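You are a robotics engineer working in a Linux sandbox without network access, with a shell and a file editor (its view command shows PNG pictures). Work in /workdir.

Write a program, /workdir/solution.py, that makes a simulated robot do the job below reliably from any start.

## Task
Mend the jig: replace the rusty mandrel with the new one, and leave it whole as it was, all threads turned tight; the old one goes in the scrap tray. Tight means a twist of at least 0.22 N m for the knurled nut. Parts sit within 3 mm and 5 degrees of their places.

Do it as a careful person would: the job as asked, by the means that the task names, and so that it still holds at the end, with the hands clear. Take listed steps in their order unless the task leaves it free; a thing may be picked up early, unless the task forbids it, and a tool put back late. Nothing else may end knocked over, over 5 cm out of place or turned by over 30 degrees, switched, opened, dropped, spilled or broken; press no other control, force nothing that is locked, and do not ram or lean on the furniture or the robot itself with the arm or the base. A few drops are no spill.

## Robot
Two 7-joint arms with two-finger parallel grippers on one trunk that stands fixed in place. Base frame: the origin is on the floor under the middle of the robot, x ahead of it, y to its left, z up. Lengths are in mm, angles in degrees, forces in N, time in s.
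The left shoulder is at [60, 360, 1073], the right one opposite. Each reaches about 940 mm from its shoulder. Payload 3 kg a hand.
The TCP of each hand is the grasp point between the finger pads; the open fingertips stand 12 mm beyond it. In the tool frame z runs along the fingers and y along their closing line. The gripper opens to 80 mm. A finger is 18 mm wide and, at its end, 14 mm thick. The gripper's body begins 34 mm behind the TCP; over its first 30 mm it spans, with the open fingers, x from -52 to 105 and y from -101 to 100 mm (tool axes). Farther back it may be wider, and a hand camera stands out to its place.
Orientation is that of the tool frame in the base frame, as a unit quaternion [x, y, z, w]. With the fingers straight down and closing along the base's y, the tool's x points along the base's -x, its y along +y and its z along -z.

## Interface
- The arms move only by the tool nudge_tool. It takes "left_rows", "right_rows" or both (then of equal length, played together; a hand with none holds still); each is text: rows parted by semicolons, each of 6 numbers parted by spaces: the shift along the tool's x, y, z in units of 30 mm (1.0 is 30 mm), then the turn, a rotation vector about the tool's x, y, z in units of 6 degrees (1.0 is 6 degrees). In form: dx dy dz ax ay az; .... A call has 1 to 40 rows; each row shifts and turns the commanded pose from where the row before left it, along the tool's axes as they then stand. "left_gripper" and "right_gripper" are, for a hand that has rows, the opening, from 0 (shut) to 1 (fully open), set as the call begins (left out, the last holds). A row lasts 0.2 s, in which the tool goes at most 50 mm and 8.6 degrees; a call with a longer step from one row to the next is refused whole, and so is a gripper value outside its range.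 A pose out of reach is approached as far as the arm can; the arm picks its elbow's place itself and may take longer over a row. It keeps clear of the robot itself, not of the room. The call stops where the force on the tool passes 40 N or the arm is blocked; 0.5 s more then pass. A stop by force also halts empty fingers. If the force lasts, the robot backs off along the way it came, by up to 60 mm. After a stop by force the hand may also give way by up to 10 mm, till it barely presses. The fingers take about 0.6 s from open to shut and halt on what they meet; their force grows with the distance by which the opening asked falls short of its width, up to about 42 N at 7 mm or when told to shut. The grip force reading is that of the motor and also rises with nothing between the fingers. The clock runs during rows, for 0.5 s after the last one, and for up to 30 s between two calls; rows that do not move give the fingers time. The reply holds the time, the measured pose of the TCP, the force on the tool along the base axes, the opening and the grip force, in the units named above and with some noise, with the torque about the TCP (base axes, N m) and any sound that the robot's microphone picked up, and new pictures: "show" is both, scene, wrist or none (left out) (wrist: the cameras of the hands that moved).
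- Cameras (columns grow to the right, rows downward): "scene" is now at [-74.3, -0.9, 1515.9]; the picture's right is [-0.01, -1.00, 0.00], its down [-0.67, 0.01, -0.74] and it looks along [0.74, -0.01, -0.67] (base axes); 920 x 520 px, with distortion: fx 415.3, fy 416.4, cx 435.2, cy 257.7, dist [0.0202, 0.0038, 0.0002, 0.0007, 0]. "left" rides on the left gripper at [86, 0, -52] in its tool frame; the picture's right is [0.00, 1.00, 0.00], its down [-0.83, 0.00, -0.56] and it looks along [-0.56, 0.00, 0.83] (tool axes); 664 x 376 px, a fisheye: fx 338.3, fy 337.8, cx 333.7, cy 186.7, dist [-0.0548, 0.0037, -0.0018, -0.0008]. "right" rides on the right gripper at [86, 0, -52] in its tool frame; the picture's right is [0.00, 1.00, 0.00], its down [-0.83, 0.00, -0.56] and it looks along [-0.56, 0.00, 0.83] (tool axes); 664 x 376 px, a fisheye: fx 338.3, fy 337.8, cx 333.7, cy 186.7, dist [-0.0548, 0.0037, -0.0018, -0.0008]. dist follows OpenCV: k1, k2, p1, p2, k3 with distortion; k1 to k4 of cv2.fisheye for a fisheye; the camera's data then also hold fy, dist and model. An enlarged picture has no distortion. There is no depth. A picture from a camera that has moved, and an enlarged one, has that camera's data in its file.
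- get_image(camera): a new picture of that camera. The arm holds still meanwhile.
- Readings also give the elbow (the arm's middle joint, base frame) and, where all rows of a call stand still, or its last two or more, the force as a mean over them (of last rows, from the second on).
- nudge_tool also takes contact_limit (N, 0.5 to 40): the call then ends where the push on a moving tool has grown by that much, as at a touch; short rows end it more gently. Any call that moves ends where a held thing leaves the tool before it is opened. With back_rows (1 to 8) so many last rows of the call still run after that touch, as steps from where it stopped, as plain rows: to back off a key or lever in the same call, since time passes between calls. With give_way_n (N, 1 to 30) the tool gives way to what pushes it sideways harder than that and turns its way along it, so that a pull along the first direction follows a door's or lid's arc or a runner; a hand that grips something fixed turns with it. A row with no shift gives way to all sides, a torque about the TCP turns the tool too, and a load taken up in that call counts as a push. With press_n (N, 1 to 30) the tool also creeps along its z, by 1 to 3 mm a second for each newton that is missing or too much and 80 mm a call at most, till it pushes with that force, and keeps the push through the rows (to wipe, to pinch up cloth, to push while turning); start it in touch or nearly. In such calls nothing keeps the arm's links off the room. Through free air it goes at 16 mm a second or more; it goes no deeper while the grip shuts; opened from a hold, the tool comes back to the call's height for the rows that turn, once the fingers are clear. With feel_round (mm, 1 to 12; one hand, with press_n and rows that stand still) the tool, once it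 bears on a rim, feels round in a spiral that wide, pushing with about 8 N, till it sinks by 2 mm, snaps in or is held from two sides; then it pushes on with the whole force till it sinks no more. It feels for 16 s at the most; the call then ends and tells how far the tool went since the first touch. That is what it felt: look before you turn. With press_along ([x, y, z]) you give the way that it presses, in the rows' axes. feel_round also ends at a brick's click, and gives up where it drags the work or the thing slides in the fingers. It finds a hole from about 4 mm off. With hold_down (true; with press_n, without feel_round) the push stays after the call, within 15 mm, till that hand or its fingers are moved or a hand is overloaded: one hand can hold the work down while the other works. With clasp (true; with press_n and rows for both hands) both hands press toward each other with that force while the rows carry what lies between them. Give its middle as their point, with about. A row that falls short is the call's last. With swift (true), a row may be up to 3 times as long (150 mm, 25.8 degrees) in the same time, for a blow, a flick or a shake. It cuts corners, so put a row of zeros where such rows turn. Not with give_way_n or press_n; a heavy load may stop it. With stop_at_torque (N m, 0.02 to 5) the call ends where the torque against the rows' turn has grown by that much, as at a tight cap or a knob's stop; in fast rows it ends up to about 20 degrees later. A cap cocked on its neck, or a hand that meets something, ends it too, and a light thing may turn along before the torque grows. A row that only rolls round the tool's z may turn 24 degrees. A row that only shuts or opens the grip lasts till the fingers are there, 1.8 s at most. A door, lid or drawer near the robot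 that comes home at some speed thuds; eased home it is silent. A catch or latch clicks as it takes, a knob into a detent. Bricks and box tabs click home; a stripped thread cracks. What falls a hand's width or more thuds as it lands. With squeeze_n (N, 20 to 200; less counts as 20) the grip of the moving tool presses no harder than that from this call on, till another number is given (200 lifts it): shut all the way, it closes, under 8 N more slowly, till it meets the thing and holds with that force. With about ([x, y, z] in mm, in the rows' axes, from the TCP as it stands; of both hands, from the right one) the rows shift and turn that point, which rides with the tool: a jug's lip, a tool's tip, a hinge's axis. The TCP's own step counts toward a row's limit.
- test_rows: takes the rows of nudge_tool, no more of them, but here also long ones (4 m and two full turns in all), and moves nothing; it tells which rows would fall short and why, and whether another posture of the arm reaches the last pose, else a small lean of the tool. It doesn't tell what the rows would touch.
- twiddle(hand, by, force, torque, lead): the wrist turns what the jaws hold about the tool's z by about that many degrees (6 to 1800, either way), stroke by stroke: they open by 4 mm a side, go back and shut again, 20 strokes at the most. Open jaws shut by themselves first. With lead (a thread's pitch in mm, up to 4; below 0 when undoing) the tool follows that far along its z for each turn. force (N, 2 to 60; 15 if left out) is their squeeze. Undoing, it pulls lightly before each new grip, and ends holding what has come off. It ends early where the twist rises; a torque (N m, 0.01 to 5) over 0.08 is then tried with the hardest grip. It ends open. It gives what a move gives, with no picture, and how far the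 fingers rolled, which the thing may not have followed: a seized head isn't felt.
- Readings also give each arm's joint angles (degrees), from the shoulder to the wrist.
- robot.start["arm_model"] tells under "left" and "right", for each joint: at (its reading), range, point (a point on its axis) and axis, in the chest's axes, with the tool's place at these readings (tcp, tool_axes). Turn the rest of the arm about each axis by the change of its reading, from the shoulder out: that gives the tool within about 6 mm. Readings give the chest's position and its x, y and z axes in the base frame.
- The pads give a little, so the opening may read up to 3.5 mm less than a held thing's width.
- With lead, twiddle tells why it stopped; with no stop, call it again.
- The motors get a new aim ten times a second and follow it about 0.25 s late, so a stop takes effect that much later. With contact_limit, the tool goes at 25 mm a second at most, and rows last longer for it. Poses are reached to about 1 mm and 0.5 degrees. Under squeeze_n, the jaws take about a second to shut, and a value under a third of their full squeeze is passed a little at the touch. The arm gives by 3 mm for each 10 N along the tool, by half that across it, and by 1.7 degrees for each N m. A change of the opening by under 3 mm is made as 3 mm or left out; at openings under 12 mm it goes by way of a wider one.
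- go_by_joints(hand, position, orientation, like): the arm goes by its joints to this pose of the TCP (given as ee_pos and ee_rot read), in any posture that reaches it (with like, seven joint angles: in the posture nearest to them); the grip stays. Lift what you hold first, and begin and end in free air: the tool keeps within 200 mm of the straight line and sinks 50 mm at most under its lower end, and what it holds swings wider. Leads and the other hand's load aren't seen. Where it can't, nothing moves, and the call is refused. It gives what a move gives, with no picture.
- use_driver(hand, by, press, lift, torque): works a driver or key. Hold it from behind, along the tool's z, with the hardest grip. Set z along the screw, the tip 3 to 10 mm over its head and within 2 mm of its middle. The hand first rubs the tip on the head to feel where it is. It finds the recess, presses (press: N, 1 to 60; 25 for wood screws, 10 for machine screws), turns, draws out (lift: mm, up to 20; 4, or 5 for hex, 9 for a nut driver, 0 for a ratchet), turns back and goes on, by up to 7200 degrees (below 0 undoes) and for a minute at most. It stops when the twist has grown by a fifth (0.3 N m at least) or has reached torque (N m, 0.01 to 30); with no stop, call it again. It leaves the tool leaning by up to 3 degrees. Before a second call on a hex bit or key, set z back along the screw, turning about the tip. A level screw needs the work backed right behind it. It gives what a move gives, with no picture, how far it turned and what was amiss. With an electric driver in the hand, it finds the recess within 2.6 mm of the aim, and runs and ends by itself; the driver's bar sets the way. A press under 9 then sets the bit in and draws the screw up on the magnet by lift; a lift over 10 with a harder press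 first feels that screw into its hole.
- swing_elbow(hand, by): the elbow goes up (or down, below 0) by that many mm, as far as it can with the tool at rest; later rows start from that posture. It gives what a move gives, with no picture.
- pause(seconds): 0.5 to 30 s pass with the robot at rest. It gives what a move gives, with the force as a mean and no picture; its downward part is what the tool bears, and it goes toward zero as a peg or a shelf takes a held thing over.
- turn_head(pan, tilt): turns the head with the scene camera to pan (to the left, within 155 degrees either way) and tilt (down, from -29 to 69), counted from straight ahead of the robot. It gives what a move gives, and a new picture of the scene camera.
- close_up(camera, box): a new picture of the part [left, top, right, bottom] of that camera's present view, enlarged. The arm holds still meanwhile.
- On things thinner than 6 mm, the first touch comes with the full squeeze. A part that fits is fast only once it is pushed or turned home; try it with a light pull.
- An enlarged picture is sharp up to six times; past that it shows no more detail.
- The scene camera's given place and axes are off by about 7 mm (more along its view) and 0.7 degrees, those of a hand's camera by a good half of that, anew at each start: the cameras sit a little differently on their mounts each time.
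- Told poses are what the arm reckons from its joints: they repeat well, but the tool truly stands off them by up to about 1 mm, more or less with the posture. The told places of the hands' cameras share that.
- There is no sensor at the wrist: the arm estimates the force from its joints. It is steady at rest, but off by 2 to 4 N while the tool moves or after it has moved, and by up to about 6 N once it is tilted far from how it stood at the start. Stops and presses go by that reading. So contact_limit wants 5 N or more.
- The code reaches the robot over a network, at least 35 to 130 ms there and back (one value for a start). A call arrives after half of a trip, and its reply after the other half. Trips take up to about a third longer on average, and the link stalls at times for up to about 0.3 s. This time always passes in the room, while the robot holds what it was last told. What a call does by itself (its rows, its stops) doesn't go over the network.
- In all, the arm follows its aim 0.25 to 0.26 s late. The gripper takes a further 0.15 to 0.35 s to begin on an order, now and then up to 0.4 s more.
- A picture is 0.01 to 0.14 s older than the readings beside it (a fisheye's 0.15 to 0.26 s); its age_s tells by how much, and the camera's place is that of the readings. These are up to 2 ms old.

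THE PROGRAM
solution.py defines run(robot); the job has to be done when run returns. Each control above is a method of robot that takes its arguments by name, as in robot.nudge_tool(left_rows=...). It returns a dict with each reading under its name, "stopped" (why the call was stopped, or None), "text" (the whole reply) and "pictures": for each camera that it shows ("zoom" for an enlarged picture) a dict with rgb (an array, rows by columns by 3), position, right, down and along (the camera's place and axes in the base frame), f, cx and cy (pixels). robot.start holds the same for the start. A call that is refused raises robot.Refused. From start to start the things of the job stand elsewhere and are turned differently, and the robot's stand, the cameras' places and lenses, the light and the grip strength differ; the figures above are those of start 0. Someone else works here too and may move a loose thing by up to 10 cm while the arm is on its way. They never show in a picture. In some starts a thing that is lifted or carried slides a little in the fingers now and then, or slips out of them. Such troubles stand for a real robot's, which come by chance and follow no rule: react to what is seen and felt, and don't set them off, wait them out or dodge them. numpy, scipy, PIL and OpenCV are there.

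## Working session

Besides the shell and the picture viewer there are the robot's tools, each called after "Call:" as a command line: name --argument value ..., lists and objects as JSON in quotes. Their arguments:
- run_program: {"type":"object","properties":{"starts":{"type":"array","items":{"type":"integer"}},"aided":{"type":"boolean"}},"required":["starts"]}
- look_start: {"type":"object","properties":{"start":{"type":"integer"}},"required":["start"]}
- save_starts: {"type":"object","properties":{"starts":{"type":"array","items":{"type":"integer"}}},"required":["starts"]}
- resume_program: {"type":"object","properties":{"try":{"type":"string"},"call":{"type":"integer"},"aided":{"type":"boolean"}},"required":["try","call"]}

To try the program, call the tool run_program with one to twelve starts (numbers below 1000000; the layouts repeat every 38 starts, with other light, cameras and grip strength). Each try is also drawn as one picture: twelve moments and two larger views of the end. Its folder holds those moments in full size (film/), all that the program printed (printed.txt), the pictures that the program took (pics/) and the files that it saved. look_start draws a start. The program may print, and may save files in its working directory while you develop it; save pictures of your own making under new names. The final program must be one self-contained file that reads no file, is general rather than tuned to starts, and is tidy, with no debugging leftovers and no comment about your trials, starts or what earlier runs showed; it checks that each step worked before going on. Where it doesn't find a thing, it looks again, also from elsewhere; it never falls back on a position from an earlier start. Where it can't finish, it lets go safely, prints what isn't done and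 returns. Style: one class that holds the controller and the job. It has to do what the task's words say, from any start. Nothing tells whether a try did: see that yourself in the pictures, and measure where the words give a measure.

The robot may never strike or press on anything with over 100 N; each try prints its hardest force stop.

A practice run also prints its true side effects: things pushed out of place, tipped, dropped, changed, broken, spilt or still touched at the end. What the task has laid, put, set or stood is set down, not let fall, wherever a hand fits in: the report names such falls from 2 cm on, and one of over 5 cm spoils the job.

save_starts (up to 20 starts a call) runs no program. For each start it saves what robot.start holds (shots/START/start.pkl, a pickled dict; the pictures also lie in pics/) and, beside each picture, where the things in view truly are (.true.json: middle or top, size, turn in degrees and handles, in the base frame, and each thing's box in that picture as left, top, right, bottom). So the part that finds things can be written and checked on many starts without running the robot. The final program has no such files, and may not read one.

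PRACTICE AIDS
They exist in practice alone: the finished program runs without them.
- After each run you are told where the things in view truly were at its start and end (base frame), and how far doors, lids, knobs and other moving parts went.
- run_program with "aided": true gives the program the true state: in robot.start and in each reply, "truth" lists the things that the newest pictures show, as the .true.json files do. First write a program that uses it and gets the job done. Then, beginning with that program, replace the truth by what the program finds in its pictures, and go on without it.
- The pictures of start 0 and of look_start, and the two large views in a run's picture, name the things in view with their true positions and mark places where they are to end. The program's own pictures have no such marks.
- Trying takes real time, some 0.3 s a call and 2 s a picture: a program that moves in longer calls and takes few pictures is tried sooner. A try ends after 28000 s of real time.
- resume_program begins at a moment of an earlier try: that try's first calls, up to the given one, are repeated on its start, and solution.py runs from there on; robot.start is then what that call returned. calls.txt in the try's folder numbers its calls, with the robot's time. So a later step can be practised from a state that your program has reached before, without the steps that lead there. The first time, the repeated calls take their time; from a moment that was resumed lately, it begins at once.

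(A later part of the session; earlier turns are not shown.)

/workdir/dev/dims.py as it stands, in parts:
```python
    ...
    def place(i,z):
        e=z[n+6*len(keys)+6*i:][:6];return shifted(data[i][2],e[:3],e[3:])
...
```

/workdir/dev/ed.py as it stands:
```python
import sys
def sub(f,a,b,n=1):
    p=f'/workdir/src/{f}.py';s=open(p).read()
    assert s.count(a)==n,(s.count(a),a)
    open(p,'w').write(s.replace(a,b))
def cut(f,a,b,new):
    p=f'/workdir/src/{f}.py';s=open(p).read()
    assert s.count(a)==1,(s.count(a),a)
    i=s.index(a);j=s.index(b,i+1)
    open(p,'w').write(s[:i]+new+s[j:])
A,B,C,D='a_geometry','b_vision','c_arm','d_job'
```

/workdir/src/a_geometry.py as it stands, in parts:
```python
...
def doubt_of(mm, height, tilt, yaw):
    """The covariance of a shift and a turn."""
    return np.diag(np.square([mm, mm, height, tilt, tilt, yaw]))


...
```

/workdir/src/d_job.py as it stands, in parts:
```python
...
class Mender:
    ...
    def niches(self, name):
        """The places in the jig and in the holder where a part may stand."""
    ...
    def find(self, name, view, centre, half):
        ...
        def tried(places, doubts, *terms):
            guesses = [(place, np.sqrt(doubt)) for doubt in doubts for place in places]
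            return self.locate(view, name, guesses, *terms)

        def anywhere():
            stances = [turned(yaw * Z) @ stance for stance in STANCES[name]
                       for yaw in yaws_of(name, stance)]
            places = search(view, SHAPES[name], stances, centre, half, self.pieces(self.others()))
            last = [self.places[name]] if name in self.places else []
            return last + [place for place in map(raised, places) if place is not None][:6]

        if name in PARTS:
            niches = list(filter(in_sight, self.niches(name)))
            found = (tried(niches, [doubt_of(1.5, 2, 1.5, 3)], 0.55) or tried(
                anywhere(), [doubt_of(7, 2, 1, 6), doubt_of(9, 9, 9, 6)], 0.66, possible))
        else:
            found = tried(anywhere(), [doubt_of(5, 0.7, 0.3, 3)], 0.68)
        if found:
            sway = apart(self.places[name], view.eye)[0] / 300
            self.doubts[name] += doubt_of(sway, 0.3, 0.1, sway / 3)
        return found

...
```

```bash
cd /workdir && cat src/b_vision.py src/c_arm.py
```

```text
# ------------------------------------------------------------------------------------ vision

# A picture without distortion: its channels, the camera's pose, its focal length and its centre.
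View = namedtuple("View", "image eye focal centre")
Match = namedtuple("Match", "place doubt quality score")


def channels(rgb):
    """Log red, green and blue, and how much more or less red than rust each pixel is."""
    logs = np.log(np.float32(rgb) + 15)
    return np.dstack([logs, np.abs(logs[..., 0] - logs[..., 1] - 0.42)])


def eye_of(picture):
    axes = np.column_stack([picture["right"], picture["down"], picture["along"]])
    return pose(picture["position"], Rotation.from_matrix(axes).as_matrix())


def box_round(lens, points):
    """The part of a camera's own picture that holds points given in the camera's frame."""
    across = np.linalg.norm(points[:, :2], axis=1, keepdims=True) + 1e-9
    angles = np.arctan2(across, points[:, 2:])
    radii = angles + lens["dist"][0] * angles ** 3 if lens["model"] == "fisheye" else np.tan(angles)
    pixels = lens["f"] * radii * points[:, :2] / across + (lens["cx"], lens["cy"])
    size = np.array(lens["rgb"].shape[1::-1])
    low = np.clip(pixels.min(axis=0) - 22, 0, size - 90)
    return np.r_[low, np.clip(pixels.max(axis=0) + 22, low + 90, size)].astype(int).tolist()


def project(view, points):
    """The pixels and the depths of points."""
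    local = (np.asarray(points, float) - view.eye[:3, 3]) @ view.eye[:3, :3]
    return view.focal * local[..., :2] / np.maximum(local[..., 2:], 1) + view.centre, local[..., 2]


def framed(view, pixels, margin):
    return ((pixels > margin) & (pixels < np.subtract(view.image.shape[1::-1], margin))).all(-1)


def hidden(eye, points, pieces):
    """Which points lie in or behind one of the pieces."""
    result = np.zeros(len(points), bool)
    for blocker in pieces:
        start = blocker.planes[:, :3] @ eye + blocker.planes[:, 3] + 0.15
        rate = (points - eye) @ blocker.planes[:, :3].T
        cross = -start / np.where(np.abs(rate) < 1e-9, 1e-9, rate)
        enter = np.where(rate < 0, cross, 0).max(axis=1)
        result |= enter < np.minimum(np.where(rate >= 0, cross, 1).min(axis=1), 1)
    return result


def outline(view, pieces, blockers, count=260):
    """Visible points on the outlines of the pieces, outward normals, hues and the length in px."""
    points, normals, hues = [np.zeros((0, 3))], [np.zeros((0, 2))], [np.zeros((0, 4))]
    for part in pieces:
        corners = part.points[project(view, part.points)[1] > 15]
        if len(corners) < 4:
            continue
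        pixels = project(view, corners)[0]
        order = cv2.convexHull(pixels.astype(np.float32), returnPoints=False).ravel()
        after = np.roll(order, -1)
        sides = pixels[after] - pixels[order]
        lengths = np.linalg.norm(sides, axis=1) + 1e-9
        ends = np.cumsum(lengths)
        marks = np.arange(0.5, ends[-1], 1.5)
        side = np.searchsorted(ends, marks)
        share = ((ends[side] - marks) / lengths[side])[:, None]
        points.append(share * corners[order[side]] + (1 - share) * corners[after[side]])
        normals.append(sides[side, ::-1] * (1, -1) / lengths[side, None])
        hues.append(np.tile(part.hue, (len(side), 1)))
    points, normals, hues = np.vstack(points), np.vstack(normals), np.vstack(hues)
    keep = np.flatnonzero(framed(view, project(view, points)[0], 6))
    stride = max(1, len(keep) // count)
    keep = keep[::stride][~hidden(view.eye[:3, 3], points[keep[::stride]], [*pieces, *blockers])]
    return points[keep], normals[keep], hues[keep], 1.5 * stride * len(keep)


def sample(image, pixels):
    pixels = pixels.astype(np.float32)
    return cv2.remap(image, pixels[..., 0], pixels[..., 1], cv2.INTER_LINEAR,
                     borderMode=cv2.BORDER_REPLICATE)


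def contrast(image, pixels, normals, hues, gap):
    """How well the step across each pixel suits an outline of that hue."""
    step = sample(image, pixels - gap * normals) - sample(image, pixels + gap * normals)
    any_edge = 2 * np.abs(step[..., :3]).max(axis=-1)
    return np.where(np.any(hues, axis=-1), (step * hues).sum(axis=-1), any_edge)


def motion(view, points, origin):
    """How the points' pixels move with a shift and a turn about the origin: n x 2 x 6."""
    pixels = project(view, points)[0]
    moves = [*np.eye(3), *[np.radians(np.cross(axis, points - origin)) for axis in np.eye(3)]]
    return np.stack([project(view, points + 0.01 * move)[0] - pixels for move in moves], -1) / 0.01


def match(view, shape, guess, errors, blockers=()):
    """Fits a shape's outline to a picture.

    The columns of errors are the ways in which the guess may be off (a shift and a turn, one
    standard deviation each). The quality is the share of the outline that lies on an edge. The
    score is for choosing among fits: it also counts the outline's length and a fit's oddness.
    """
    random, failed = np.random.default_rng(0), Match(guess, errors @ errors.T, 0.0, 0.0)
    blurred = functools.cache(lambda blur: cv2.GaussianBlur(view.image, (0, 0), blur))

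    def edges_at(weights):
        place = shifted(guess, *np.split(errors @ weights, 2))
        points, normals, hues, length = outline(view, placed(shape, place), blockers)
        slope = motion(view, points, place[:3, 3]) @ errors
        return *project(view, points), normals, hues, slope, length

    def jump(weights, spread):
        pixels, _, normals, hues, slope, _ = edges_at(weights)
        if len(pixels) < 25:
            return weights
        tries = random.normal(0, spread, (1000, 6)) * (np.arange(1000) > 0)[:, None]
        moves = (tries @ slope.reshape(-1, 6).T).reshape(1000, -1, 2)
        blur = float(np.clip(np.round(moves.std() / 9), 0.8, 6))
        steps = contrast(blurred(blur), pixels + moves, normals, hues, 1.2 * blur)
        sizes = (pixels + moves).std(axis=1).sum(axis=1) / pixels.std(axis=0).sum()
        scores = np.tanh(steps / 0.25).mean(axis=1) * np.minimum(1, sizes) ** 0.5
        return weights + tries[(scores - 0.003 * ((weights + tries) ** 2).sum(axis=1)).argmax()]

    def settle(weights):
        for reach in (7, 5, 3, 3):
            pixels, depths, normals, hues, slope, length = edges_at(weights)
            if len(pixels) < 25:
                return failed
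            shifts = np.arange(-reach - 1, reach + 1.1, 0.25)[:, None]
            steps = contrast(blurred(0.8), pixels + shifts[..., None] * normals, normals, hues, 1.2)
            best = (steps * np.exp(-0.5 * (shifts / (1.5 * reach)) ** 2)).argmax(axis=0)
            misses, strengths = shifts[best, 0], steps[best, np.arange(len(best))]
            noise, clear = np.hypot(0.35, 0.2 * view.focal / depths), strengths > 0.09
            rows, change = np.einsum("ni,nij->nj", normals, slope), np.zeros(6)
            for _ in range(4):
                left = (misses - rows @ change) / noise
                trust = clear * np.tanh(strengths / 0.2) / (1 + (left / 1.5) ** 2) / noise ** 2
                trust *= min(1, 50 / len(pixels))
                spread = np.linalg.inv(rows.T @ (trust[:, None] * rows) + np.eye(6))
                change = spread @ (rows.T @ (trust * misses) - weights)
            weights = weights + change
        quality = np.mean(clear & (np.abs(left) < 2.5))
        score = length * (quality - 0.35) * np.exp(-weights @ weights / 100)
        return Match(shifted(guess, *np.split(errors @ weights, 2)), errors @ spread @ errors.T,
                     quality, score)

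    best = failed
    for k, spreads in enumerate([(0.4, 0.15), (1.2, 0.5, 0.2, 0.1), *[(2, 1, 0.4, 0.15)] * 3]):
        found = settle(functools.reduce(jump, spreads, np.zeros(6)))
        best = max(best, found, key=lambda found: found.score)
        if k and best.quality > 0.85:
            break
    return best


CELL = 2.0


def overhead(view, centre, half):
    """The picture, redrawn on a square of the level plane about a centre, and what it covers."""
    eye = pose(view.eye[:3, 3], np.column_stack([X, -Y, -Z]))
    corner = centre + (-half, half, 0)
    top = View(None, eye, (eye[2, 3] - centre[2]) / CELL, np.zeros(2))
    ticks = np.arange(0, 2 * half, CELL)
    grid = corner + ticks[None, :, None] * X - ticks[:, None, None] * Y
    pixels = project(view, grid)[0]
    image = sample(cv2.GaussianBlur(view.image, (0, 0), 1), pixels)
    return top._replace(image=image, centre=-project(top, corner)[0]), grid, framed(view, pixels, 4)


def hull_of(pixels):
    return cv2.convexHull(np.round(pixels).astype(np.int32))


def search(view, shape, stances, centre, half, known=()):
    """The likeliest poses of a shape that stands anywhere on a square of a level plane.

    The outlines of known pieces don't count.
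    """
    top, grid, covered = overhead(view, centre, half + 200)
    hulls = [hull_of(project(top, part.points)[0]) for part in known]
    covered = cv2.polylines(np.uint8(covered), hulls, True, 0, 4)
    shape = [part for part in shape if part.hue == shape[0].hue]
    cells = project(top, grid)[0]
    edges = [np.tanh(contrast(top.image, cells, heading(azimuth)[:2], shape[0].hue, 1.2) / 0.25)
             .astype(np.float32) * covered for azimuth in range(0, 360, 20)]
    found = []
    for stance in stances:
        tall = np.ptp(np.vstack([part.points for part in placed(shape, stance)])[:, 2])
        reach = int(np.clip(4 * top.focal / tall, 8, 45))
        ticks = np.arange(-half, half, 2 * reach * CELL) + reach * CELL
        for x, y in itertools.product(ticks, ticks):
            place = shifted(stance, centre + (x, y, 0))
            if not framed(view, project(view, place[:3, 3])[0], -100):
                continue
            points, normals, *_ = outline(top, placed(shape, place), [], 50)
            pixels = project(top, points)[0].round().astype(int)
            if len(pixels) < 10 or not framed(top, pixels, reach + 1).all():
                continue
            sides = np.round(np.degrees(np.arctan2(*normals.T[::-1])) / 20).astype(int)
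            scores = sum(edges[side][v - reach:v + reach + 1, u - reach:u + reach + 1]
                         for (u, v), side in zip(pixels, sides)) / len(pixels)
            v, u = np.subtract(np.unravel_index(scores.argmax(), scores.shape), reach)
            scale = project(top, place[:3, 3])[1] / top.focal
            found.append((scores.max(), shifted(place, scale * np.array([u, -v, 0]))))
    best = []
    for _, place in sorted(found, key=lambda item: -item[0]):
        if len(best) < 40 and all(apart(place, other)[0] > 15 or place[:3, 2] @ other[:3, 2] < 0.8
                                  for other in best):
            best.append(place)
    return best


def looks_bright(view, place):
    """Whether a mandrel at that place would be of bare steel: neither coloured nor black."""
    pixels = project(view, apply(place, np.outer(np.linspace(-40, 50, 20), Z)))[0]
    colours = sample(view.image, pixels[None])[0, :, :3]
    return np.median(np.ptp(colours, axis=1)) < 0.35 and np.median(colours) > 4.3


# Points on the bench's plane, masks of where it is bare and where it is known, and points in walls.
Bench = namedtuple("Bench", "grid free ground walls")


def painted(size, outlines):
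    """A mask that holds the convex hulls of sets of pixels."""
    mask = np.zeros(size, np.uint8)
    for pixels in outlines:
        cv2.fillConvexPoly(mask, hull_of(pixels), 1)
    return mask


def bench_map(view, centre, pieces):
    """The bare bench about a centre, and walls round all that stands on it but the pieces."""
    top, grid, covered = overhead(view, centre, 540)
    known = painted(covered.shape, [project(top, part.points)[0] for part in pieces])
    known = cv2.dilate(known, np.ones((31, 31))) > 0
    near = covered & ~known & (np.linalg.norm(grid - centre, axis=-1) < 200)
    tint = (cv2.GaussianBlur(top.image, (0, 0), 1) - np.median(top.image[near], axis=0))[..., :3]
    shade = tint.mean(axis=-1)
    step = cv2.morphologyEx(shade, cv2.MORPH_GRADIENT, np.ones((3, 3)))
    bare = covered & (np.ptp(tint, axis=-1) < 0.12) & (np.abs(shade) < 0.5) & (step < 0.07)
    bare = cv2.morphologyEx(np.uint8(bare), cv2.MORPH_OPEN, np.ones((9, 9)))
    regions = cv2.connectedComponents(bare, connectivity=4)[1]
    free = np.uint8(regions == np.bincount(regions[near & (bare > 0)]).argmax())
    spanned = cv2.erode(painted(free.shape, [cv2.findNonZero(free)]), np.ones((25, 25)))
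    border = grid[(spanned & cv2.dilate(free, np.ones((3, 3))) > free) & ~known][::4]
    walls = np.vstack([border + z * Z for z in range(10, 260, 20)])
    return Bench(grid, free, cv2.dilate(free, np.ones((11, 11))) | known, walls)


def cells_of(bench, points):
    return (points - bench.grid[0, 0])[..., :2] * (1, -1) / CELL


def over_bench(bench, point):
    return sample(bench.ground, cells_of(bench, point[None, None])).any()


def free_places(bench, pieces, name, stance, bias, roomy):
    """Poses of a part on the bare bench, each with a cost. A margin of roomy costs nothing."""
    taken = painted(bench.free.shape, [cells_of(bench, part.points) for part in pieces])
    room = cv2.distanceTransform(np.uint8(bench.free > taken), cv2.DIST_L2, 5) * CELL
    centres, found = bench.grid[::8, ::8][room[::8, ::8] > 15], []
    for yaw in range(0, 360, 15):
        place = turned(yaw * Z) @ stance
        points = centres[:, None] + apply(place, SKINS[name][::7])
        margins = sample(room, cells_of(bench, points)).min(axis=1)
        costs = bias(centres) + np.interp(margins, (8, roomy), (22, 0), np.inf)
        found += [(costs[k], shifted(place, centres[k]))
                  for k in np.argsort(costs)[:25] if costs[k] < np.inf]
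    return found


# -------------------------------------------------------------------------------------- arms

Arm = namedtuple("Arm", "at limits points axes tool shoulder")
SIDES = {"left": 1, "right": -1}
HOME = np.array([0, 10, 0, 115, 0, 55, 0])
LEAST_BENDS = np.array([-np.inf, -12, -np.inf, 26, -np.inf, 3, -np.inf])
SEEDS = np.array([[20, 40, 0, 90, *wrist, roll] for wrist in ((0, 60), (-130, 40), (130, 40))
                  for roll in (-150, -45, 60)])


def arm_of(start, hand):
    model = start["arm_model"][hand]
    chest = pose(start["chest position"], np.transpose(start["chest axes"]))
    axes = np.array([unit(chest[:3, :3] @ axis) for axis in model["axis"]])
    tool = pose(model["tcp"], Rotation.from_matrix(np.transpose(model["tool_axes"])).as_matrix())
    return Arm(np.array(model["at"]), np.array(model["range"]), apply(chest, model["point"]),
               axes, chest @ tool, apply(chest, (60, 360 * SIDES[hand], 0)))


def forward(arm, joints):
    """For rows of joint angles: the tool's poses, the Jacobians and the elbow's heights."""
    chain, points, axes = np.tile(np.eye(4), (len(joints), 1, 1)), [], []
    for point, axis, change in zip(arm.points, arm.axes, np.radians(joints - arm.at).T):
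        points.append(chain[:, :3, :3] @ point + chain[:, :3, 3])
        axes.append(chain[:, :3, :3] @ axis)
        link = np.tile(np.eye(4), (len(joints), 1, 1))
        link[:, :3, :3] = Rotation.from_rotvec(np.outer(change, axis)).as_matrix()
        link[:, :3, 3] = point - link[:, :3, :3] @ point
        chain = chain @ link
    tools, points, axes = chain @ arm.tool, np.stack(points, 1), np.stack(axes, 1)
    slopes = np.concatenate([np.cross(axes, tools[:, None, :3, 3] - points) / 300, axes], 2)
    return tools, slopes, points[:, 3, 2]


def inverse(arm, goal, joints, rounds):
    """Leads rows of joint angles to a pose, and gives the degrees left to the nearest limit.

    The shoulder, the elbow and the wrist count as at a limit where they are about straight.
    """
    low, high = np.maximum(arm.limits[:, 0], LEAST_BENDS), arm.limits[:, 1]
    for k in range(rounds + 4):
        tools, slopes, _ = forward(arm, joints)
        turns = Rotation.from_matrix(goal[..., :3, :3] @ tools[:, :3, :3].transpose(0, 2, 1))
        miss = np.hstack([(goal[..., :3, 3] - tools[:, :3, 3]) / 300, turns.as_rotvec()])
        push = np.exp(np.minimum(0, low - joints) / 18) - np.exp((joints - high) / 18)
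        step = (0.6 * push - 0.002 * joints * (np.arange(7) == 2)) * (k < rounds)
        left = miss - np.einsum("nji,nj->ni", slopes, step)
        square = slopes.transpose(0, 2, 1) @ slopes + 1e-3 * np.eye(6)
        step += (slopes @ np.linalg.solve(square, left[..., None]))[..., 0]
        step /= np.maximum(1, np.abs(step).max(axis=1, keepdims=True) / 0.35)
        joints = np.clip(joints + np.degrees(step), *arm.limits.T)
    slack = np.minimum(joints - low, high - joints).min(axis=1)
    return joints, np.where(np.linalg.norm(miss, axis=1) < 0.005, slack, -np.inf)


def follow(arm, joints, goals):
    """The postures in which straight moves from a posture end, and their slack."""
    start = forward(arm, joints[None])[0][0]
    turns = Rotation.from_matrix(goals[:, :3, :3] @ start[:3, :3].T).as_rotvec()
    joints, passed = np.tile(joints, (len(goals), 1)), True
    for share in np.linspace(0, 1, 9)[1:]:
        between = start + share * (goals - start)
        between[:, :3, :3] = Rotation.from_rotvec(share * turns).as_matrix() @ start[:3, :3]
        joints, slack = inverse(arm, between, joints, 2)
        passed &= slack > 2
    return joints, np.where(passed, slack, -np.inf)


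def postures(arm, joints, goals, detour, probes):
    """For each goal the best posture and its ease, which is its slack there and nearby.

    A posture that no straight move leads to costs the detour, and is tried for the first goals
    only. The probes are moves in the base frame that the arm has to be able to make from there.
    """
    first = np.arange(min(len(goals), 80))
    which = np.r_[np.arange(len(goals)), np.repeat(first, len(SEEDS))]
    tools = goals[which]
    others = inverse(arm, tools[len(goals):], np.tile(SEEDS, (len(first), 1)), 22)
    joints, slack = map(np.concatenate, zip(follow(arm, joints, goals), others))
    for probe in (pose(110 * Z), *probes):
        if (live := slack > 4).any():
            nearby = inverse(arm, probe @ tools[live], joints[live], 2)[1]
            slack[live] = np.minimum(slack[live], nearby)
    ease = np.where(slack > 4, np.minimum(slack, 25), -np.inf)
    ease[len(goals):] -= detour
    order = np.lexsort((-ease, which))
    best = order[np.searchsorted(which[order], np.arange(len(goals)))]
    return joints[best], ease[best]
```

```bash
cd /workdir && cat dev/patch.py && cat dev/lg.sh && ls runs | tail -30 && ls runs/047* | head -30
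```

```text
# ---- development only
import pickle as _pk, time as _time, traceback as _tb, glob as _glob, os as _os
np.set_printoptions(precision=1, suppress=True, linewidth=200)
DROPS = []; _ARM = {}; _CNT = Counter(); _PLAN = {}; _KEEP = []
_TR = []; _MAXTR = 8; _T = {}; _LOG = []; _N = [0]; _t0 = _time.time(); _M = []; _VIEWS = []
_TN = {v: k for k, v in NAMES.items()}
def _log(*a):
    _LOG.append(f"{_N[0]:3d} {_M[0].state['time_s']:6.1f} " + " ".join(str(x) for x in a))
def _flush():
    open("log.txt", "w").write("\n".join(_LOG) + "\n")
class _Robot:
    def __init__(s, r): s._r = r; s.start = r.start; s.Refused = r.Refused
    def __getattr__(s, k):
        def f(**kw):
            if k == "nudge_tool" and DROPS and "contact_limit" not in kw and "press_n" not in kw:
                h = "left" if "left_rows" in kw else "right"; hold = _M[0].holds.get(h)
                if hold:
                    if id(hold.first) not in _ARM:
                        _CNT[hold.name] += 1; _KEEP.append(hold.first)
                        _ARM[id(hold.first)] = _PLAN.get((hold.name, _CNT[hold.name]), 1e9)
                    rows = kw[h + "_rows"].split(";"); left = _ARM[id(hold.first)]
                    _ARM[id(hold.first)] -= len(rows)
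                    if 0 < left <= len(rows):
                        _ARM[id(hold.first)] = 1e9; w = _M[0].width(h)
                        f(**{h + "_rows": ";".join(rows[:left])}); _log("INJECT", hold.name, left)
                        f(**{h + "_rows": "0 0 0 0 0 0", h + "_gripper": (w + 10) / 80})
                        r = dict(f(**{h + "_rows": "0 0 0 0 0 0"})); r["stopped"] = "injected"; r[h + "_grip_width"] = 0.0
                        return r
            try: r = getattr(s._r, k)(**kw)
            except s._r.Refused as e:
                _log("REFUSED", k, e); raise
            _N[0] += 1
            for t in r.get("truth") or []:
                if t.get("name") in _TN and "centre" in t: _T[_TN[t["name"]]] = (t, _N[0])
            extra = [l[:160] for l in r["text"].split("\n") if "out of reach" in l or not l.startswith(("left", "right", "time_s", "chest", "head", "taken", "stops so", "every row")) and "times;" not in l and l]
            h = "left" if "left_rows" in kw or kw.get("hand") == "left" else "right" if "right_rows" in kw or kw.get("hand") == "right" else None
            if k in ("nudge_tool", "go_by_joints", "swing_elbow"):
                o = {a: (round(b, 2) if isinstance(b, float) else b) for a, b in kw.items() if not a.endswith("rows") and a not in ("position", "orientation", "like", "hand", "press_along")}
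                _log("  ", k[:5], h[0], kw.get(h + "_rows", "").count(";") + 1, o or "", "->", np.array(r[h + "_ee_pos"]), "w", r[h + "_grip_width"], "F", np.array(r[h + "_contact_force"]), "q", np.round(r[h + "_joint angles"]).astype(int), *extra)
            elif k == "test_rows":
                if "every row is in reach" not in r["text"]: _log("   TESTROWS", r["text"][:500].replace("\n", " | "))
            elif extra: _log("  ", k, *extra)
            return r
        return f
def _err(name, place):
    if name not in _T or _T[name][1] < _N[0]: return ""
    t = _T[name][0]; mid = {"holder": 15, "tray": 15}.get(name, 0)
    return f"err {place[:3, 3] + mid * Z - np.array(t['centre'])} true yaw {t['yaw']} tilt {t['tilt']}"
_match = match
def match(view, shape, guess, errors, blockers=()):
    m = _match(view, shape, guess, errors, blockers)
    if not _VIEWS or _VIEWS[-1][0].image is not view.image: _VIEWS.append([view, [], _N[0], dict(truth={k: v[0] for k, v in _T.items() if v[1] == _N[0]}, tools={h: _M[0].tool(h) for h in SIDES}, holds={h: tuple(v) for h, v in _M[0].holds.items()})])
    _VIEWS[-1][1].append((shape, guess, errors, list(blockers), m, view.eye))
    return m
def _save_views(keep=1):
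    while len(_VIEWS) > keep:
        view, items, n, info = _VIEWS.pop(0)
        n = f"{n:03d}" + ("b" if _os.path.exists(f"v{n:03d}.jpg") else "")
        raw = np.clip(np.exp(view.image[..., :3]) - 14.5, 0, 255).astype(np.uint8); im = raw[:, :, ::-1].copy()
        for k, (shape, guess, errors, blockers, m, eye) in enumerate(items):
            v = view._replace(eye=eye)
            for u in project(v, outline(v, placed(shape, m.place), blockers, 120)[0])[0]:
                cv2.circle(im, tuple(int(round(x * 16)) for x in u), 14, (255, 0, 255) if m.quality > .55 else (0, 255, 255), -1, cv2.LINE_AA, 4)
        cv2.putText(im, f"{n} " + " ".join(f"{i[4].quality:.2f}" for i in items[:12]), (4, 22), 0, 0.7, (0, 255, 255), 2)
        cv2.imwrite(f"v{n}.jpg", im)
        _pk.dump((cv2.imencode(".png", raw)[1], view.focal, view.centre, [([tuple(p) for p in s], g, e, [tuple(p) for p in b], tuple(m), eye) for s, g, e, b, m, eye in items], info), open(f"v{n}.pkl", "wb"))
def _wrap(name, after=None, before=None):
    f = getattr(Mender, name)
    def g(self, *a, **k):
        t = _time.time(); c = before(self, *a) if before else None
        r = f(self, *a, **k)
        if after: after(self, r, _time.time() - t, c, *a)
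        return r
    setattr(Mender, name, g)
def _dir(R):
    z = R[:3, 2]; x = R[:3, 0]
    return f"z{np.round(z * 100).astype(int)} x{np.round(x * 100).astype(int)}"
def _after_locate(s, r, t, c, view, name, guesses, least, *a):
    qs = [round(float(i[4].quality), 2) for i in _VIEWS[-1][1][-len(guesses):]] if len(guesses) else []
    p = s.places.get(name)
    _log("locate", name, "OK" if r else "FAIL", qs, *([p[:3, 3], "tilt %.1f yaw %.1f" % (np.degrees(np.arccos(min(1, p[2, 2]))), np.degrees(np.arctan2(p[1, 0], p[0, 0]))), "moved", apart(c, p) if c is not None else "", "sd", np.sqrt(np.diag(s.doubts[name])), _err(name, p)] if r else [_T[name][0]["centre"] if name in _T else ""]))
    _save_views()
_wrap("locate", _after_locate, lambda s, v, n, *a: s.places.get(n))
_wrap("locate_held", lambda s, r, t, c, view, h: (_log("held", s.holds[h].name, [round(float(i[4].quality), 2) for i in _VIEWS[-1][1] if i[0] is SHAPES[s.holds[h].name]], "moved", apart(c, s.places[s.holds[h].name]), _err(s.holds[h].name, s.places[s.holds[h].name])), _save_views()), lambda s, v, h: s.places[s.holds[h].name])
_wrap("calibrate", lambda s, r, t, c, cam, *a: _log("calibrate", cam, round(_VIEWS[-1][1][-1][4].quality, 2), s.fixes[cam][:3, 3], turn_vector(s.fixes[cam][:3, :3])))
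_wrap("plan_pick", lambda s, r, t, c, name, *a: _log("plan_pick", name, r and (round(r.score), r.hand, [i for i, g in enumerate(PARTS[name].grips) if g[1] is r.grip], _dir(r.place @ r.grip), r.joints.round().astype(int)), "%.1fs" % t))
_wrap("plan_held", lambda s, r, t, c, name, goals: _log("plan_held", name, r and (round(r.score), round(goals[r.index][0]), r.tool[:3, 3], _dir(r.tool), r.joints.round().astype(int)), "%.1fs" % t))
_wrap("face_nut", lambda s, r, t, c: _log("face_nut", r))
def _limit(s, *a):
    _TR2.append(1)
    if len(_TR2) > 3: _TR.extend([0] * 9); raise RuntimeError("too many tightenings")
_TR2 = []
_wrap("resists", None, _limit)
_wrap("resists", lambda s, r, t, c, *a: _log("resists", r))
_wrap("gauge_nut", lambda s, r, t, c, *a: _log("gauge", round(r, 1)))
def _state(s):
    d = {k: v for k, v in s.__dict__.items() if k != "robot"}
    d["state"] = {k: v for k, v in s.state.items() if k not in ("pictures", "truth")}
    d["arms"] = {h: tuple(a) for h, a in s.arms.items()}; d["holds"] = {h: tuple(a) for h, a in s.holds.items()}
    d["first_view"] = s.first_view and (np.float16(s.first_view[0]), *s.first_view[1:]); d["bench"] = s.bench and (np.float32(s.bench[0]), *s.bench[1:])
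    d["lenses"] = {k: {**v, "rgb": np.zeros(v["rgb"].shape[:2] + (0,))} for k, v in s.lenses.items()}
    return d
def _restore(d, robot=None):
    s = Mender.__new__(Mender); s.fallen = set(); s.__dict__.update(d); s.robot = robot
    s.arms = {h: Arm(*a) for h, a in d["arms"].items()}; s.holds = {h: Hold(*a) for h, a in d["holds"].items()}
    s.first_view = d["first_view"] and View(np.float32(d["first_view"][0]), *d["first_view"][1:]); s.bench = d["bench"] and Bench(np.float64(d["bench"][0]), *(d["bench"][1:] if len(d["bench"])==4 else (d["bench"][1],cv2.dilate(d["bench"][1],np.ones((61,61))),d["bench"][2])))
    return s
_attempt = Mender.attempt
def _att(s, action):
    name = getattr(action, "__name__", "?")
    if name == "<lambda>": name = str([c for c in action.__code__.co_consts if isinstance(c, str)]) + str(action.__code__.co_names)
    _log("=====", name, "real %d" % (_time.time() - _t0))
    if name != "recover": _pk.dump(_state(s), open(f"s{_N[0]:03d}.pkl", "wb"))
    def act():
        try: action()
        except (Trouble, s.robot.Refused) as e:
            _log("TROUBLE", e); _TR.append(e)
            if len(_TR) >= _MAXTR: raise RuntimeError("too many troubles")
            raise
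    try: return _attempt(s, act)
    finally: _flush()
Mender.attempt = _att
def run(robot):
    try:
        if robot.start["time_s"] > 0:
            m = _restore(_pk.load(open(f"/workdir/runs/{RESUME[0]}/s{RESUME[1]:03d}.pkl", "rb")), _Robot(robot)); _N[0] = RESUME[1]
        else: m = Mender(_Robot(robot))
        _rng = np.random.default_rng(int(abs(robot.start["left_ee_pos"][0] * 10 + robot.start["right_ee_pos"][1] * 1000)))
        for name, k, p, lo, hi in DROPS:
            if _rng.random() < p: _PLAN[name, k] = int(_rng.integers(lo, hi))
        _M.append(m); _log("PLAN", _PLAN); m.mend(); _log("END real %d" % (_time.time() - _t0))
    except Exception:
        print(_tb.format_exc()[-500:] if len(_TR) < _MAXTR else "dev stop"); _log(_tb.format_exc())
    finally:
        _save_views(0); _flush()
#!/bin/bash
# lg.sh run from to [pattern]
awk -v a=$2 -v b=$3 '$1+0>=a && $1+0<=b' runs/$1/log.txt | grep -E "${4:-.}" | grep -v "swing\|===== recover\|FAIL \[\] " | sed 's/ sd \[[^]]*\]//; s/ q \[[^]]*\]//; s/ real [0-9]*//; s/; the commanded.*//; s/the force on the tool changed by as much as was asked/TOUCH/; s/\[ */[/g; s/  */ /g; s/, array(.*//; s/0\.0, //g' | cut -c1-${W:-200}
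040_start32
040_start33
040_start34
040_start35
040_start36
040_start37
041_start65
041_start66
041_start67
041_start68
041_start69
041_start70
041_start71
041_start72
042_start72
043_start67
044_start70
045_start69
046_start69
047_start73
047_start74
047_start75
047_start76
047_start77
047_start78
047_start79
047_start80
048_start78
049_start78
050_start78
runs/047_start73:
calls.txt
film
film.png
log.txt
pics
printed.txt
s000.pkl
s013.pkl
s036.pkl
s042.pkl
s085.pkl
s110.pkl
s139.pkl
s156.pkl
s211.pkl
s231.pkl
s237.pkl
s261.pkl
s283.pkl
s285.pkl
s292.pkl
s302.pkl
s329.pkl
s357.pkl
s362.pkl
solution.py
v006.jpg
v006.pkl
v011.jpg
```

```bash
cd /workdir && for r in runs/04[017]_* runs/039_*; do grep -H -A8 "TROUBLE the paper rest slipped" $r/log.txt | grep "locate rest" | head -2 | cut -c1-250; done; echo; grep -h "locate rest OK" runs/04*/log.txt | awk '{print $6}' | tr -d '[],' | sort -n | awk '{a[NR]=$1} END{print NR, a[1], a[5], a[10], a[int(NR/4)], a[int(NR/2)]}'; grep -H "locate rest OK" runs/04[017]*/log.txt | grep -E "OK \[0\.[345]" | cut -c1-260 | head -30
```

```text
runs/041_start65/log.txt- 36   70.3 locate rest OK [0.81, 0.82, 0.82, 0.82, 0.0, 0.0, 0.0, 0.0, 0.0, 0.0, 0.0, 0.0, 0.0, 0.0, 0.0, 0.0, 0.0, 0.0, 0.0, 0.0, 0.0] [734.6 -31.4 796.5] tilt 0.7 yaw 11.5 moved [92.2 11.5] sd [0.1 0.3 0.3 0.2 0.6 0.1] err 
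runs/041_start65/log.txt- 40  102.5 locate rest OK [0.83] [734.4 -32.4 797.6] tilt 0.4 yaw 11.0 moved [1.2 0.5] sd [0.1 0.2 0.3 0.2 0.4 0.1] err [ 0.4 -1.4 -0.4] true yaw -79.0 tilt 0
runs/041_start67/log.txt- 40   73.4 locate rest FAIL [0.0, 0.0, 0.0, 0.0, 0.0, 0.0, 0.0, 0.0, 0.0, 0.0, 0.0, 0.0, 0.0, 0.0, 0.0, 0.0, 0.0, 0.0, 0.0, 0.0, 0.0] [730.0, -172.0, 735.0]
runs/041_start67/log.txt- 40   73.4 locate rest OK [0.58, 0.0, 0.57, 0.0, 0.0, 0.0, 0.85, 0.55, 0.84, 0.0, 0.48, 0.57] [ 730.2 -174.9  739.6] tilt 30.5 yaw 31.7 moved [158.9  43. ] sd [0.1 0.3 0.6 0.5 0.6 0.1] err [ 0.2 -2.9  4.6] true yaw -59.0 tilt
runs/041_start68/log.txt-336  655.9 locate rest OK [0.6, 0.63, 0.65, 0.44, 0.0, 0.0, 0.0] [783.7 -79.6 807.3] tilt 5.3 yaw -1.4 moved [314.9   6. ] sd [0.2 1.5 0.2 0.1 0.7 0.3] err [ -4.3 306.4  81.3] true yaw -89.0 tilt 0
runs/041_start69/log.txt- 40   76.0 locate rest FAIL [0.0, 0.0, 0.0, 0.0, 0.0, 0.0, 0.0, 0.0, 0.0, 0.0, 0.0, 0.0, 0.0, 0.0, 0.0, 0.0, 0.0, 0.0, 0.0, 0.0, 0.0] [601.0, -188.0, 726.0]
runs/041_start69/log.txt- 40   76.0 locate rest FAIL [0.0, 0.43, 0.43, 0.0, 0.54, 0.0, 0.36, 0.4, 0.43, 0.0, 0.54, 0.0] [601.0, -188.0, 726.0]
runs/041_start70/log.txt- 38   75.1 locate rest OK [0.98, 0.98, 0.65, 0.66, 0.0, 0.0, 0.0, 0.0, 0.0, 0.0, 0.0, 0.0, 0.0, 0.0, 0.0, 0.0, 0.0, 0.0, 0.0, 0.0, 0.0] [734.2 -82.2 781.2] tilt 0.4 yaw -0.1 moved [125.4   0.4] sd [0.1 0.2 0.3 0.2 0.5 0.1] er
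runs/041_start70/log.txt- 42  108.1 locate rest OK [0.97] [734.2 -82.3 781.5] tilt 0.4 yaw -0.1 moved [1.  0.1] sd [0.  0.2 0.3 0.1 0.4 0.1] err [-0.8 -1.3 -0.5] true yaw -90.0 tilt 0
runs/041_start71/log.txt-338  705.4 locate rest FAIL [0.0, 0.0, 0.0, 0.0, 0.0, 0.0, 0.0, 0.0, 0.0, 0.0, 0.0, 0.0, 0.0, 0.0, 0.0, 0.0, 0.0, 0.0, 0.0, 0.0, 0.0] [799.0, -150.0, 726.0]
runs/041_start71/log.txt-338  705.4 locate rest OK [1.0, 0.38, 0.0, 0.0, 0.0, 0.0, 1.0, 0.56, 0.54, 0.0, 0.55, 0.38] [ 799.9 -150.6  725.7] tilt 0.3 yaw -19.2 moved [168.8  11. ] sd [0.1 0.2 0.4 0.3 0.5 0.1] err [ 0.9 -0.6 -0.3] true yaw -109.0 tilt 
runs/041_start72/log.txt- 36   70.9 locate rest OK [0.92, 0.92, 0.7, 0.92, 0.0, 0.0, 0.0, 0.0, 0.0, 0.0, 0.0, 0.0, 0.0, 0.0, 0.0, 0.0, 0.0, 0.0, 0.0, 0.0, 0.0] [736.2 -80.9 780.8] tilt 0.1 yaw -0.7 moved [49.3  0.7] sd [0.1 0.3 0.2 0.1 0.5 0.1] err [
runs/047_start73/log.txt- 38   65.5 locate rest FAIL [0.0, 0.0, 0.0, 0.0, 0.0, 0.0, 0.0, 0.0, 0.0, 0.0, 0.0, 0.0, 0.0, 0.0, 0.0, 0.0, 0.0, 0.0, 0.0, 0.0, 0.0] [771.0, -228.0, 726.0]
runs/047_start73/log.txt- 38   65.5 locate rest OK [0.72, 0.56, 0.53, 0.39, 0.77, 0.0, 0.52, 0.59, 0.63, 0.63, 0.39, 0.9, 0.36, 0.83] [ 773.8 -227.4  741.3] tilt 10.9 yaw -1.5 moved [201.   11.3] sd [0.1 0.6 0.8 1.1 0.9 0.2] err [ 2.8  0.6 15.3] true
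runs/047_start74/log.txt- 36   63.6 locate rest OK [0.98, 0.68, 0.68, 0.7, 0.0, 0.0, 0.0, 0.0, 0.0, 0.0, 0.0, 0.0, 0.0, 0.0, 0.0, 0.0, 0.0, 0.0, 0.0, 0.0, 0.0] [785.3 -80.9 781.9] tilt 0.2 yaw 0.3 moved [107.3   0.5] sd [0.1 0.2 0.3 0.2 0.5 0.1] err 
runs/047_start74/log.txt- 40   88.3 locate rest OK [0.91] [785.1 -81.  782.2] tilt 0.2 yaw 0.3 moved [0.9 0. ] sd [0.  0.2 0.3 0.1 0.3 0.1] err [ 0.1 -1.   0.2] true yaw -90.0 tilt 0
runs/047_start75/log.txt-312  594.7 locate rest OK [0.0, 0.0, 0.0, 0.0, 0.48, 0.51, 0.54, 0.6, 0.51, 0.76, 0.89, 0.89, 0.9, 0.86, 0.69, 0.67, 0.64, 0.64, 0.5, 0.57, 0.44] [728.8 -77.9 759.6] tilt 5.1 yaw 89.5 moved [367.   59.7] sd [0.2 1.5 0.3 0.3 0
runs/047_start77/log.txt- 33   57.6 locate rest FAIL [0.0, 0.0, 0.0, 0.0, 0.0, 0.0, 0.0, 0.0, 0.0, 0.0, 0.0, 0.0, 0.0, 0.0, 0.0, 0.0, 0.0, 0.0, 0.0, 0.0, 0.0] [590.0, 72.0, 726.0]
runs/047_start77/log.txt- 33   57.6 locate rest OK [0.65, 0.89, 0.54, 0.0, 0.42, 0.4, 0.44, 0.63, 0.88, 0.54, 0.36, 0.42, 0.53, 0.71] [594.2  72.9 726.5] tilt 0.6 yaw -92.5 moved [215.5  92.6] sd [0.3 0.5 0.9 0.9 0.6 0.4] err [4.2 0.9 0.5] true yaw 1
runs/047_start79/log.txt-344  666.3 locate rest OK [0.52, 0.58, 0.61, 0.58, 0.0, 0.0, 0.0, 0.0, 0.0] [732.4 -32.  797.9] tilt 6.0 yaw -1.8 moved [344.3   6.3] sd [0.3 1.5 0.2 0.2 0.8 0.3] err [ -5.6 338.   71.9] true yaw -91.0 tilt 0
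runs/047_start80/log.txt- 33   57.0 locate rest OK [0.99, 0.99, 1.0, 0.99, 0.99, 0.0, 0.0, 0.0, 0.0, 0.0, 0.0, 0.0, 0.0, 0.0, 0.0, 0.0, 0.0, 0.0, 0.0, 0.0, 0.0] [734.9 -76.7 780.9] tilt 0.4 yaw 0.4 moved [107.4   0.3] sd [0.1 0.2 0.3 0.2 0.5 0.1] err
runs/047_start80/log.txt- 37   79.0 locate rest OK [0.99] [735.  -76.8 781.1] tilt 0.3 yaw 0.4 moved [1.  0.2] sd [0.  0.2 0.2 0.1 0.3 0.1] err [-0.   3.2 -0.9] true yaw -90.0 tilt 0

277 0.0 0.42 0.46 0.75 0.87
runs/041_start67/log.txt: 40   73.4 locate rest OK [0.58, 0.0, 0.57, 0.0, 0.0, 0.0, 0.85, 0.55, 0.84, 0.0, 0.48, 0.57] [ 730.2 -174.9  739.6] tilt 30.5 yaw 31.7 moved [158.9  43. ] sd [0.1 0.3 0.6 0.5 0.6 0.1] err [ 0.2 -2.9  4.6] true yaw -59.0 tilt 31
runs/041_start67/log.txt: 55  251.5 locate rest OK [0.44, 0.54, 0.43, 0.42, 0.44, 0.0, 0.71, 0.7, 0.56, 0.71, 0.66, 0.36] [ 726.8 -172.4  738.3] tilt 4.9 yaw 32.0 moved [ 4.4 35. ] sd [0.7 0.5 1.4 2.6 2.3 1. ] err [-3.2 -0.4  3.3] true yaw -59.0 tilt 31
runs/041_start67/log.txt: 59  275.0 locate rest OK [0.51, 0.36, 0.4, 0.5, 0.0, 0.0, 0.66, 0.39, 0.42, 0.66, 0.0, 0.48] [ 708.7 -173.8  759. ] tilt 38.4 yaw 29.2 moved [27.5 44.2] sd [0.9 0.1 1.1 0.6 2.1 0.5] err [-21.3  -1.8  24. ] true yaw -59.0 tilt 31
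runs/041_start67/log.txt: 70  320.8 locate rest OK [0.47, 0.0, 0.0, 0.58, 0.0, 0.0, 0.77, 0.56, 0.43, 0.73, 0.42, 0.36] [ 724.5 -182.4  750.5] tilt 32.7 yaw 30.6 moved [19.9 17.4] sd [0.2 0.4 0.6 0.4 0.7 0.2] err [ -5.5 -10.4  15.5] true yaw -59.0 tilt 31
runs/041_start67/log.txt: 75  358.0 locate rest OK [0.52, 0.0, 0.39, 0.0, 0.0, 0.0, 0.67, 0.44, 0.39, 0.0, 0.35, 0.51] [ 708.9 -174.4  758.5] tilt 38.6 yaw 29.8 moved [19.3 16.3] sd [0.9 0.1 1.1 0.6 1.7 0.5] err [-21.1  -2.4  23.5] true yaw -59.0 tilt 31
runs/041_start67/log.txt: 86  403.7 locate rest OK [0.46, 0.0, 0.0, 0.0, 0.58, 0.0, 0.72, 0.62, 0.46, 0.4, 0.71, 0.37] [ 724.6 -183.1  751. ] tilt 32.9 yaw 30.0 moved [19.5 15.6] sd [0.2 0.3 0.5 0.4 0.7 0.2] err [ -5.4 -11.1  16. ] true yaw -59.0 tilt 31
runs/041_start67/log.txt: 91  440.9 locate rest OK [0.52, 0.0, 0.38, 0.0, 0.0, 0.5, 0.66, 0.4, 0.45, 0.0, 0.0, 0.68] [ 709.3 -174.5  758.1] tilt 38.0 yaw 29.6 moved [19.  15.3] sd [0.8 0.1 1.  0.6 2.  0.5] err [-20.7  -2.5  23.1] true yaw -59.0 tilt 31
runs/041_start67/log.txt:101  485.3 locate rest OK [0.51, 0.0, 0.0, 0.62, 0.0, 0.0, 0.71, 0.0, 0.37, 0.73, 0.0, 0.36] [ 722.9 -178.1  750.2] tilt 33.3 yaw 30.3 moved [16.2 13.6] sd [0.2 0.3 0.6 0.4 0.8 0.3] err [-7.1 -6.1 15.2] true yaw -59.0 tilt 31
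runs/041_start67/log.txt:105  520.8 locate rest OK [0.51, 0.0, 0.0, 0.0, 0.36, 0.0, 0.66, 0.41, 0.67, 0.0, 0.37, 0.45] [ 709.1 -174.2  758.4] tilt 38.3 yaw 29.6 moved [16.6 14. ] sd [0.9 0.1 1.1 0.6 1.8 0.5] err [-20.9  -2.2  23.4] true yaw -59.0 tilt 31
runs/041_start67/log.txt:116  567.3 locate rest OK [0.46, 0.0, 0.0, 0.57, 0.0, 0.46, 0.77, 0.4, 0.56, 0.73, 0.41, 0.73] [ 724.8 -182.5  750.2] tilt 32.4 yaw 30.3 moved [19.6 16.8] sd [0.2 0.4 0.6 0.4 0.7 0.2] err [ -5.2 -10.5  15.2] true yaw -59.0 tilt 31
runs/041_start67/log.txt:121  604.5 locate rest OK [0.52, 0.0, 0.38, 0.0, 0.0, 0.49, 0.66, 0.44, 0.42, 0.0, 0.0, 0.68] [ 726.3 -172.6  738.3] tilt 20.3 yaw 31.1 moved [15.6 14.1] sd [0.3 0.3 0.6 0.7 1.  0.5] err [-3.7 -0.6  3.3] true yaw -59.0 tilt 31
runs/047_start73/log.txt:285  580.9 locate rest OK [0.57, 0.39, 0.36, 0.0] [786.2 -79.7 783.5] tilt 4.3 yaw 3.6 moved [154.3   8.8] sd [1.1 1.3 0.9 0.3 1.  1.1] err [ 15.2 147.3  57.5] true yaw 86.0 tilt 0
runs/047_start73/log.txt:298  631.9 locate rest OK [0.43, 1.0, 0.0, 0.4, 0.4, 0.42, 0.0, 0.42, 1.0, 0.56, 0.4, 0.4, 0.95, 0.55] [ 768.5 -226.4  725.8] tilt 0.8 yaw -3.8 moved [159.8   8.8] sd [1.3 0.4 1.2 0.5 0.3 0.5] err [-2.5  0.6 -0.2] true yaw 86.0 tilt 0
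runs/047_start75/log.txt:334  752.9 locate rest OK [0.49, 1.0, 1.0, 1.0, 0.37, 1.0, 0.0, 0.93, 1.0, 1.0, 1.0, 0.53, 1.0, 0.0] [881.8 256.8 727.4] tilt 0.1 yaw 29.0 moved [356.2  38.7] sd [1.5 0.4 1.2 0.4 0.3 0.5] err [-2.2  1.8  1.4] true yaw -61.0 tilt 0
runs/047_start79/log.txt:344  666.3 locate rest OK [0.52, 0.58, 0.61, 0.58, 0.0, 0.0, 0.0, 0.0, 0.0] [732.4 -32.  797.9] tilt 6.0 yaw -1.8 moved [344.3   6.3] sd [0.3 1.5 0.2 0.2 0.8 0.3] err [ -5.6 338.   71.9] true yaw -91.0 tilt 0
runs/047_start79/log.txt:353  681.4 locate rest OK [0.4, 0.41, 0.0, 0.0, 0.46, 0.0, 0.41, 0.79, 0.47, 0.0, 0.0, 0.47, 0.0, 0.39] [737.6 -32.9 804.4] tilt 23.5 yaw 11.0 moved [ 9.7 23.5] sd [0.1 1.1 0.5 0.2 0.2 0.2] err [ -0.4 337.1  78.4] true yaw -91.0 tilt 0
```

```bash
cd /workdir && cp -r src dev/src_050 && python - <<'E'
exec(open('dev/ed.py').read())
sub(D, '''            niches = list(filter(in_sight, self.niches(name)))
            found = (tried(niches, [doubt_of(1.5, 2, 1.5, 3)], 0.55) or tried(
                anywhere(), [doubt_of(7, 2, 1, 6), doubt_of(9, 9, 9, 6)], 0.66, possible))
''', '''            niches = [place for place in filter(in_sight, self.niches(name))
                      if np.abs(place[:2, 3] - centre[:2]).max() < half + 30]
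            found = (tried(niches, [doubt_of(1.5, 2, 1.5, 3)], 0.66 if name == "rest" else 0.55)
                     or tried(anywhere(), [doubt_of(7, 2, 1, 6), doubt_of(9, 9, 9, 6)], 0.66,
                              possible))
''')
E
awk 'length>100' src/*.py; grep -h "locate new OK" runs/040_*/log.txt | head -3 | cut -c1-200; grep -n "class Mock" -A40 dev/mock.py | head -70
```

```text
 13   20.2 locate new OK [0.84, 0.0] [ 806.1 -205.6  797.8] tilt 0.0 yaw -18.7 moved  sd [1.3 0.3 1.1 0.2 0.6 3. ] err [-0.9  0.4 -0.2] true yaw -108.0 tilt 0
117  239.0 locate new OK [0.84] [ 808.1 -207.7  798.3] tilt 0.0 yaw -20.3 moved [0.  0.3] sd [0.8 0.3 0.9 0.1 0.3 3. ] err [ 1.1 -1.7  0.3] true yaw -108.0 tilt 0
122  246.2 locate new OK [0.85] [ 808.6 -207.6  798.4] tilt 0.0 yaw -15.0 moved [0.  0.1] sd [0.5 0.1 0.7 0.1 0.3 2.7] err [ 1.6 -1.6  0.4] true yaw -108.0 tilt 0
49:class Mock(Mender):
50-    def note(s,*a): s.notes.append(' '.join(map(str,a)))
51-    def setup(s,n):
52-        s.notes=[];s.n=n;s.robot.m=s;s.looks=0;s.hook=None
53-    def survey(s):
54-        T=L[s.n];J=pose(np.r_[(T.get('knurled nut') or T['paper rest'])['centre'][:2],720]+JIT);s.park(*SIDES)
55-        s.places={'jig':J,**{k:J@pose(SEATS[k]*Z) for k in('rest','nut','old')}}
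56-        t=T['new mandrel'];s.places['new']=pose(t['centre']);d=heading(t['yaw']+90);d*=np.sign(d[0])
57-        s.places['holder']=pose(np.array(t['centre'])-78*Z+30*d,turn((t['yaw']+90)*Z))
58-        t=T.get('scrap tray') or dict(centre=J[:3,3]+(20,260,15),yaw=-90);s.places['tray']=pose(np.array(t['centre'])-15*Z,turn((t['yaw']+90)*Z))
59-        s.doubts={k:doubt_of(1,1,1,1) for k in s.places};s.first_view=True;s.overlook(J[:3,3],'left')
60-    def map_bench(s):
61-        J=s.places['jig'][:3,3];t=np.arange(0,1080,CELL);grid=J*(1,0,1)+(-540,540,0)+t[None,:,None]*X-t[:,None,None]*Y
62-        free=(grid[...,0]>J[0]-188)&(grid[...,0]<J[0]+165)&(grid[...,1]<480)&(grid[...,1]>-530)
63-        w=[(J[0]+165,J[1]+y,720+z) for y in range(-70,300,8) for z in range(10,260,20)]+[(x,485,720+z) for x in range(560,900,8) for z in range(10,260,20)]
64-        s.bench=Bench(grid,np.uint8(free),np.uint8(free),np.array(w,float))
65-    def check_camera(s,h): pass
66-    def look(s,hand,*names): s.looks+=1;s.call('pause',seconds=.7)
67-    def roll(s,hand,az,sense,count):
68-        super().roll(hand,az,sense,1);s.places['nut']=shifted(s.places['nut'],((6 if sense>0 else 0)-s.rise('nut'))*Z);s.robot.st['time_s']+=count*1.7
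69-    def resists(s,h,a,e): super().resists(h,a,e);return True
70-    def check(s): s.park(*SIDES);s.checked=True
71-    def face_nut(s): r=super().face_nut();s.note('nut',r[0][0],r[1]);return r
72-    def grasp(s,h,n,T): super().grasp(h,n,T);s.note(n,h[0],dirs(T))
73-    def release(s,h,p):
74-        n=s.holds[h].name;s.note('->',(p[:2,3]-s.places['jig'][:2,3]).astype(int),dirs(s.tool(h)) if n in('old','rest') else '','|');super().release(h,p)
75-def trial(n):
76-    t=time.time();r=Fake(n);m=Mock(r);m.setup(n);o=io.StringIO()
77-    with contextlib.redirect_stdout(o): m.mend()
78-    print(n,'%ds cpu %ds sw %d slack %d looks %d:'%(r.st['time_s'],time.time()-t,r.sw,r.minslack,m.looks),*(m.notes if os.environ.get('V') else [x for x in m.notes if 'SWITCH' in x]),o.getvalue().replace('The jig is mended, and the rusty mandrel lies in the scrap tray.\n','').replace('\n',' / '),flush=True)
79-if __name__=='__main__':
80-    for n in map(int,sys.argv[1:]): trial(n)
```

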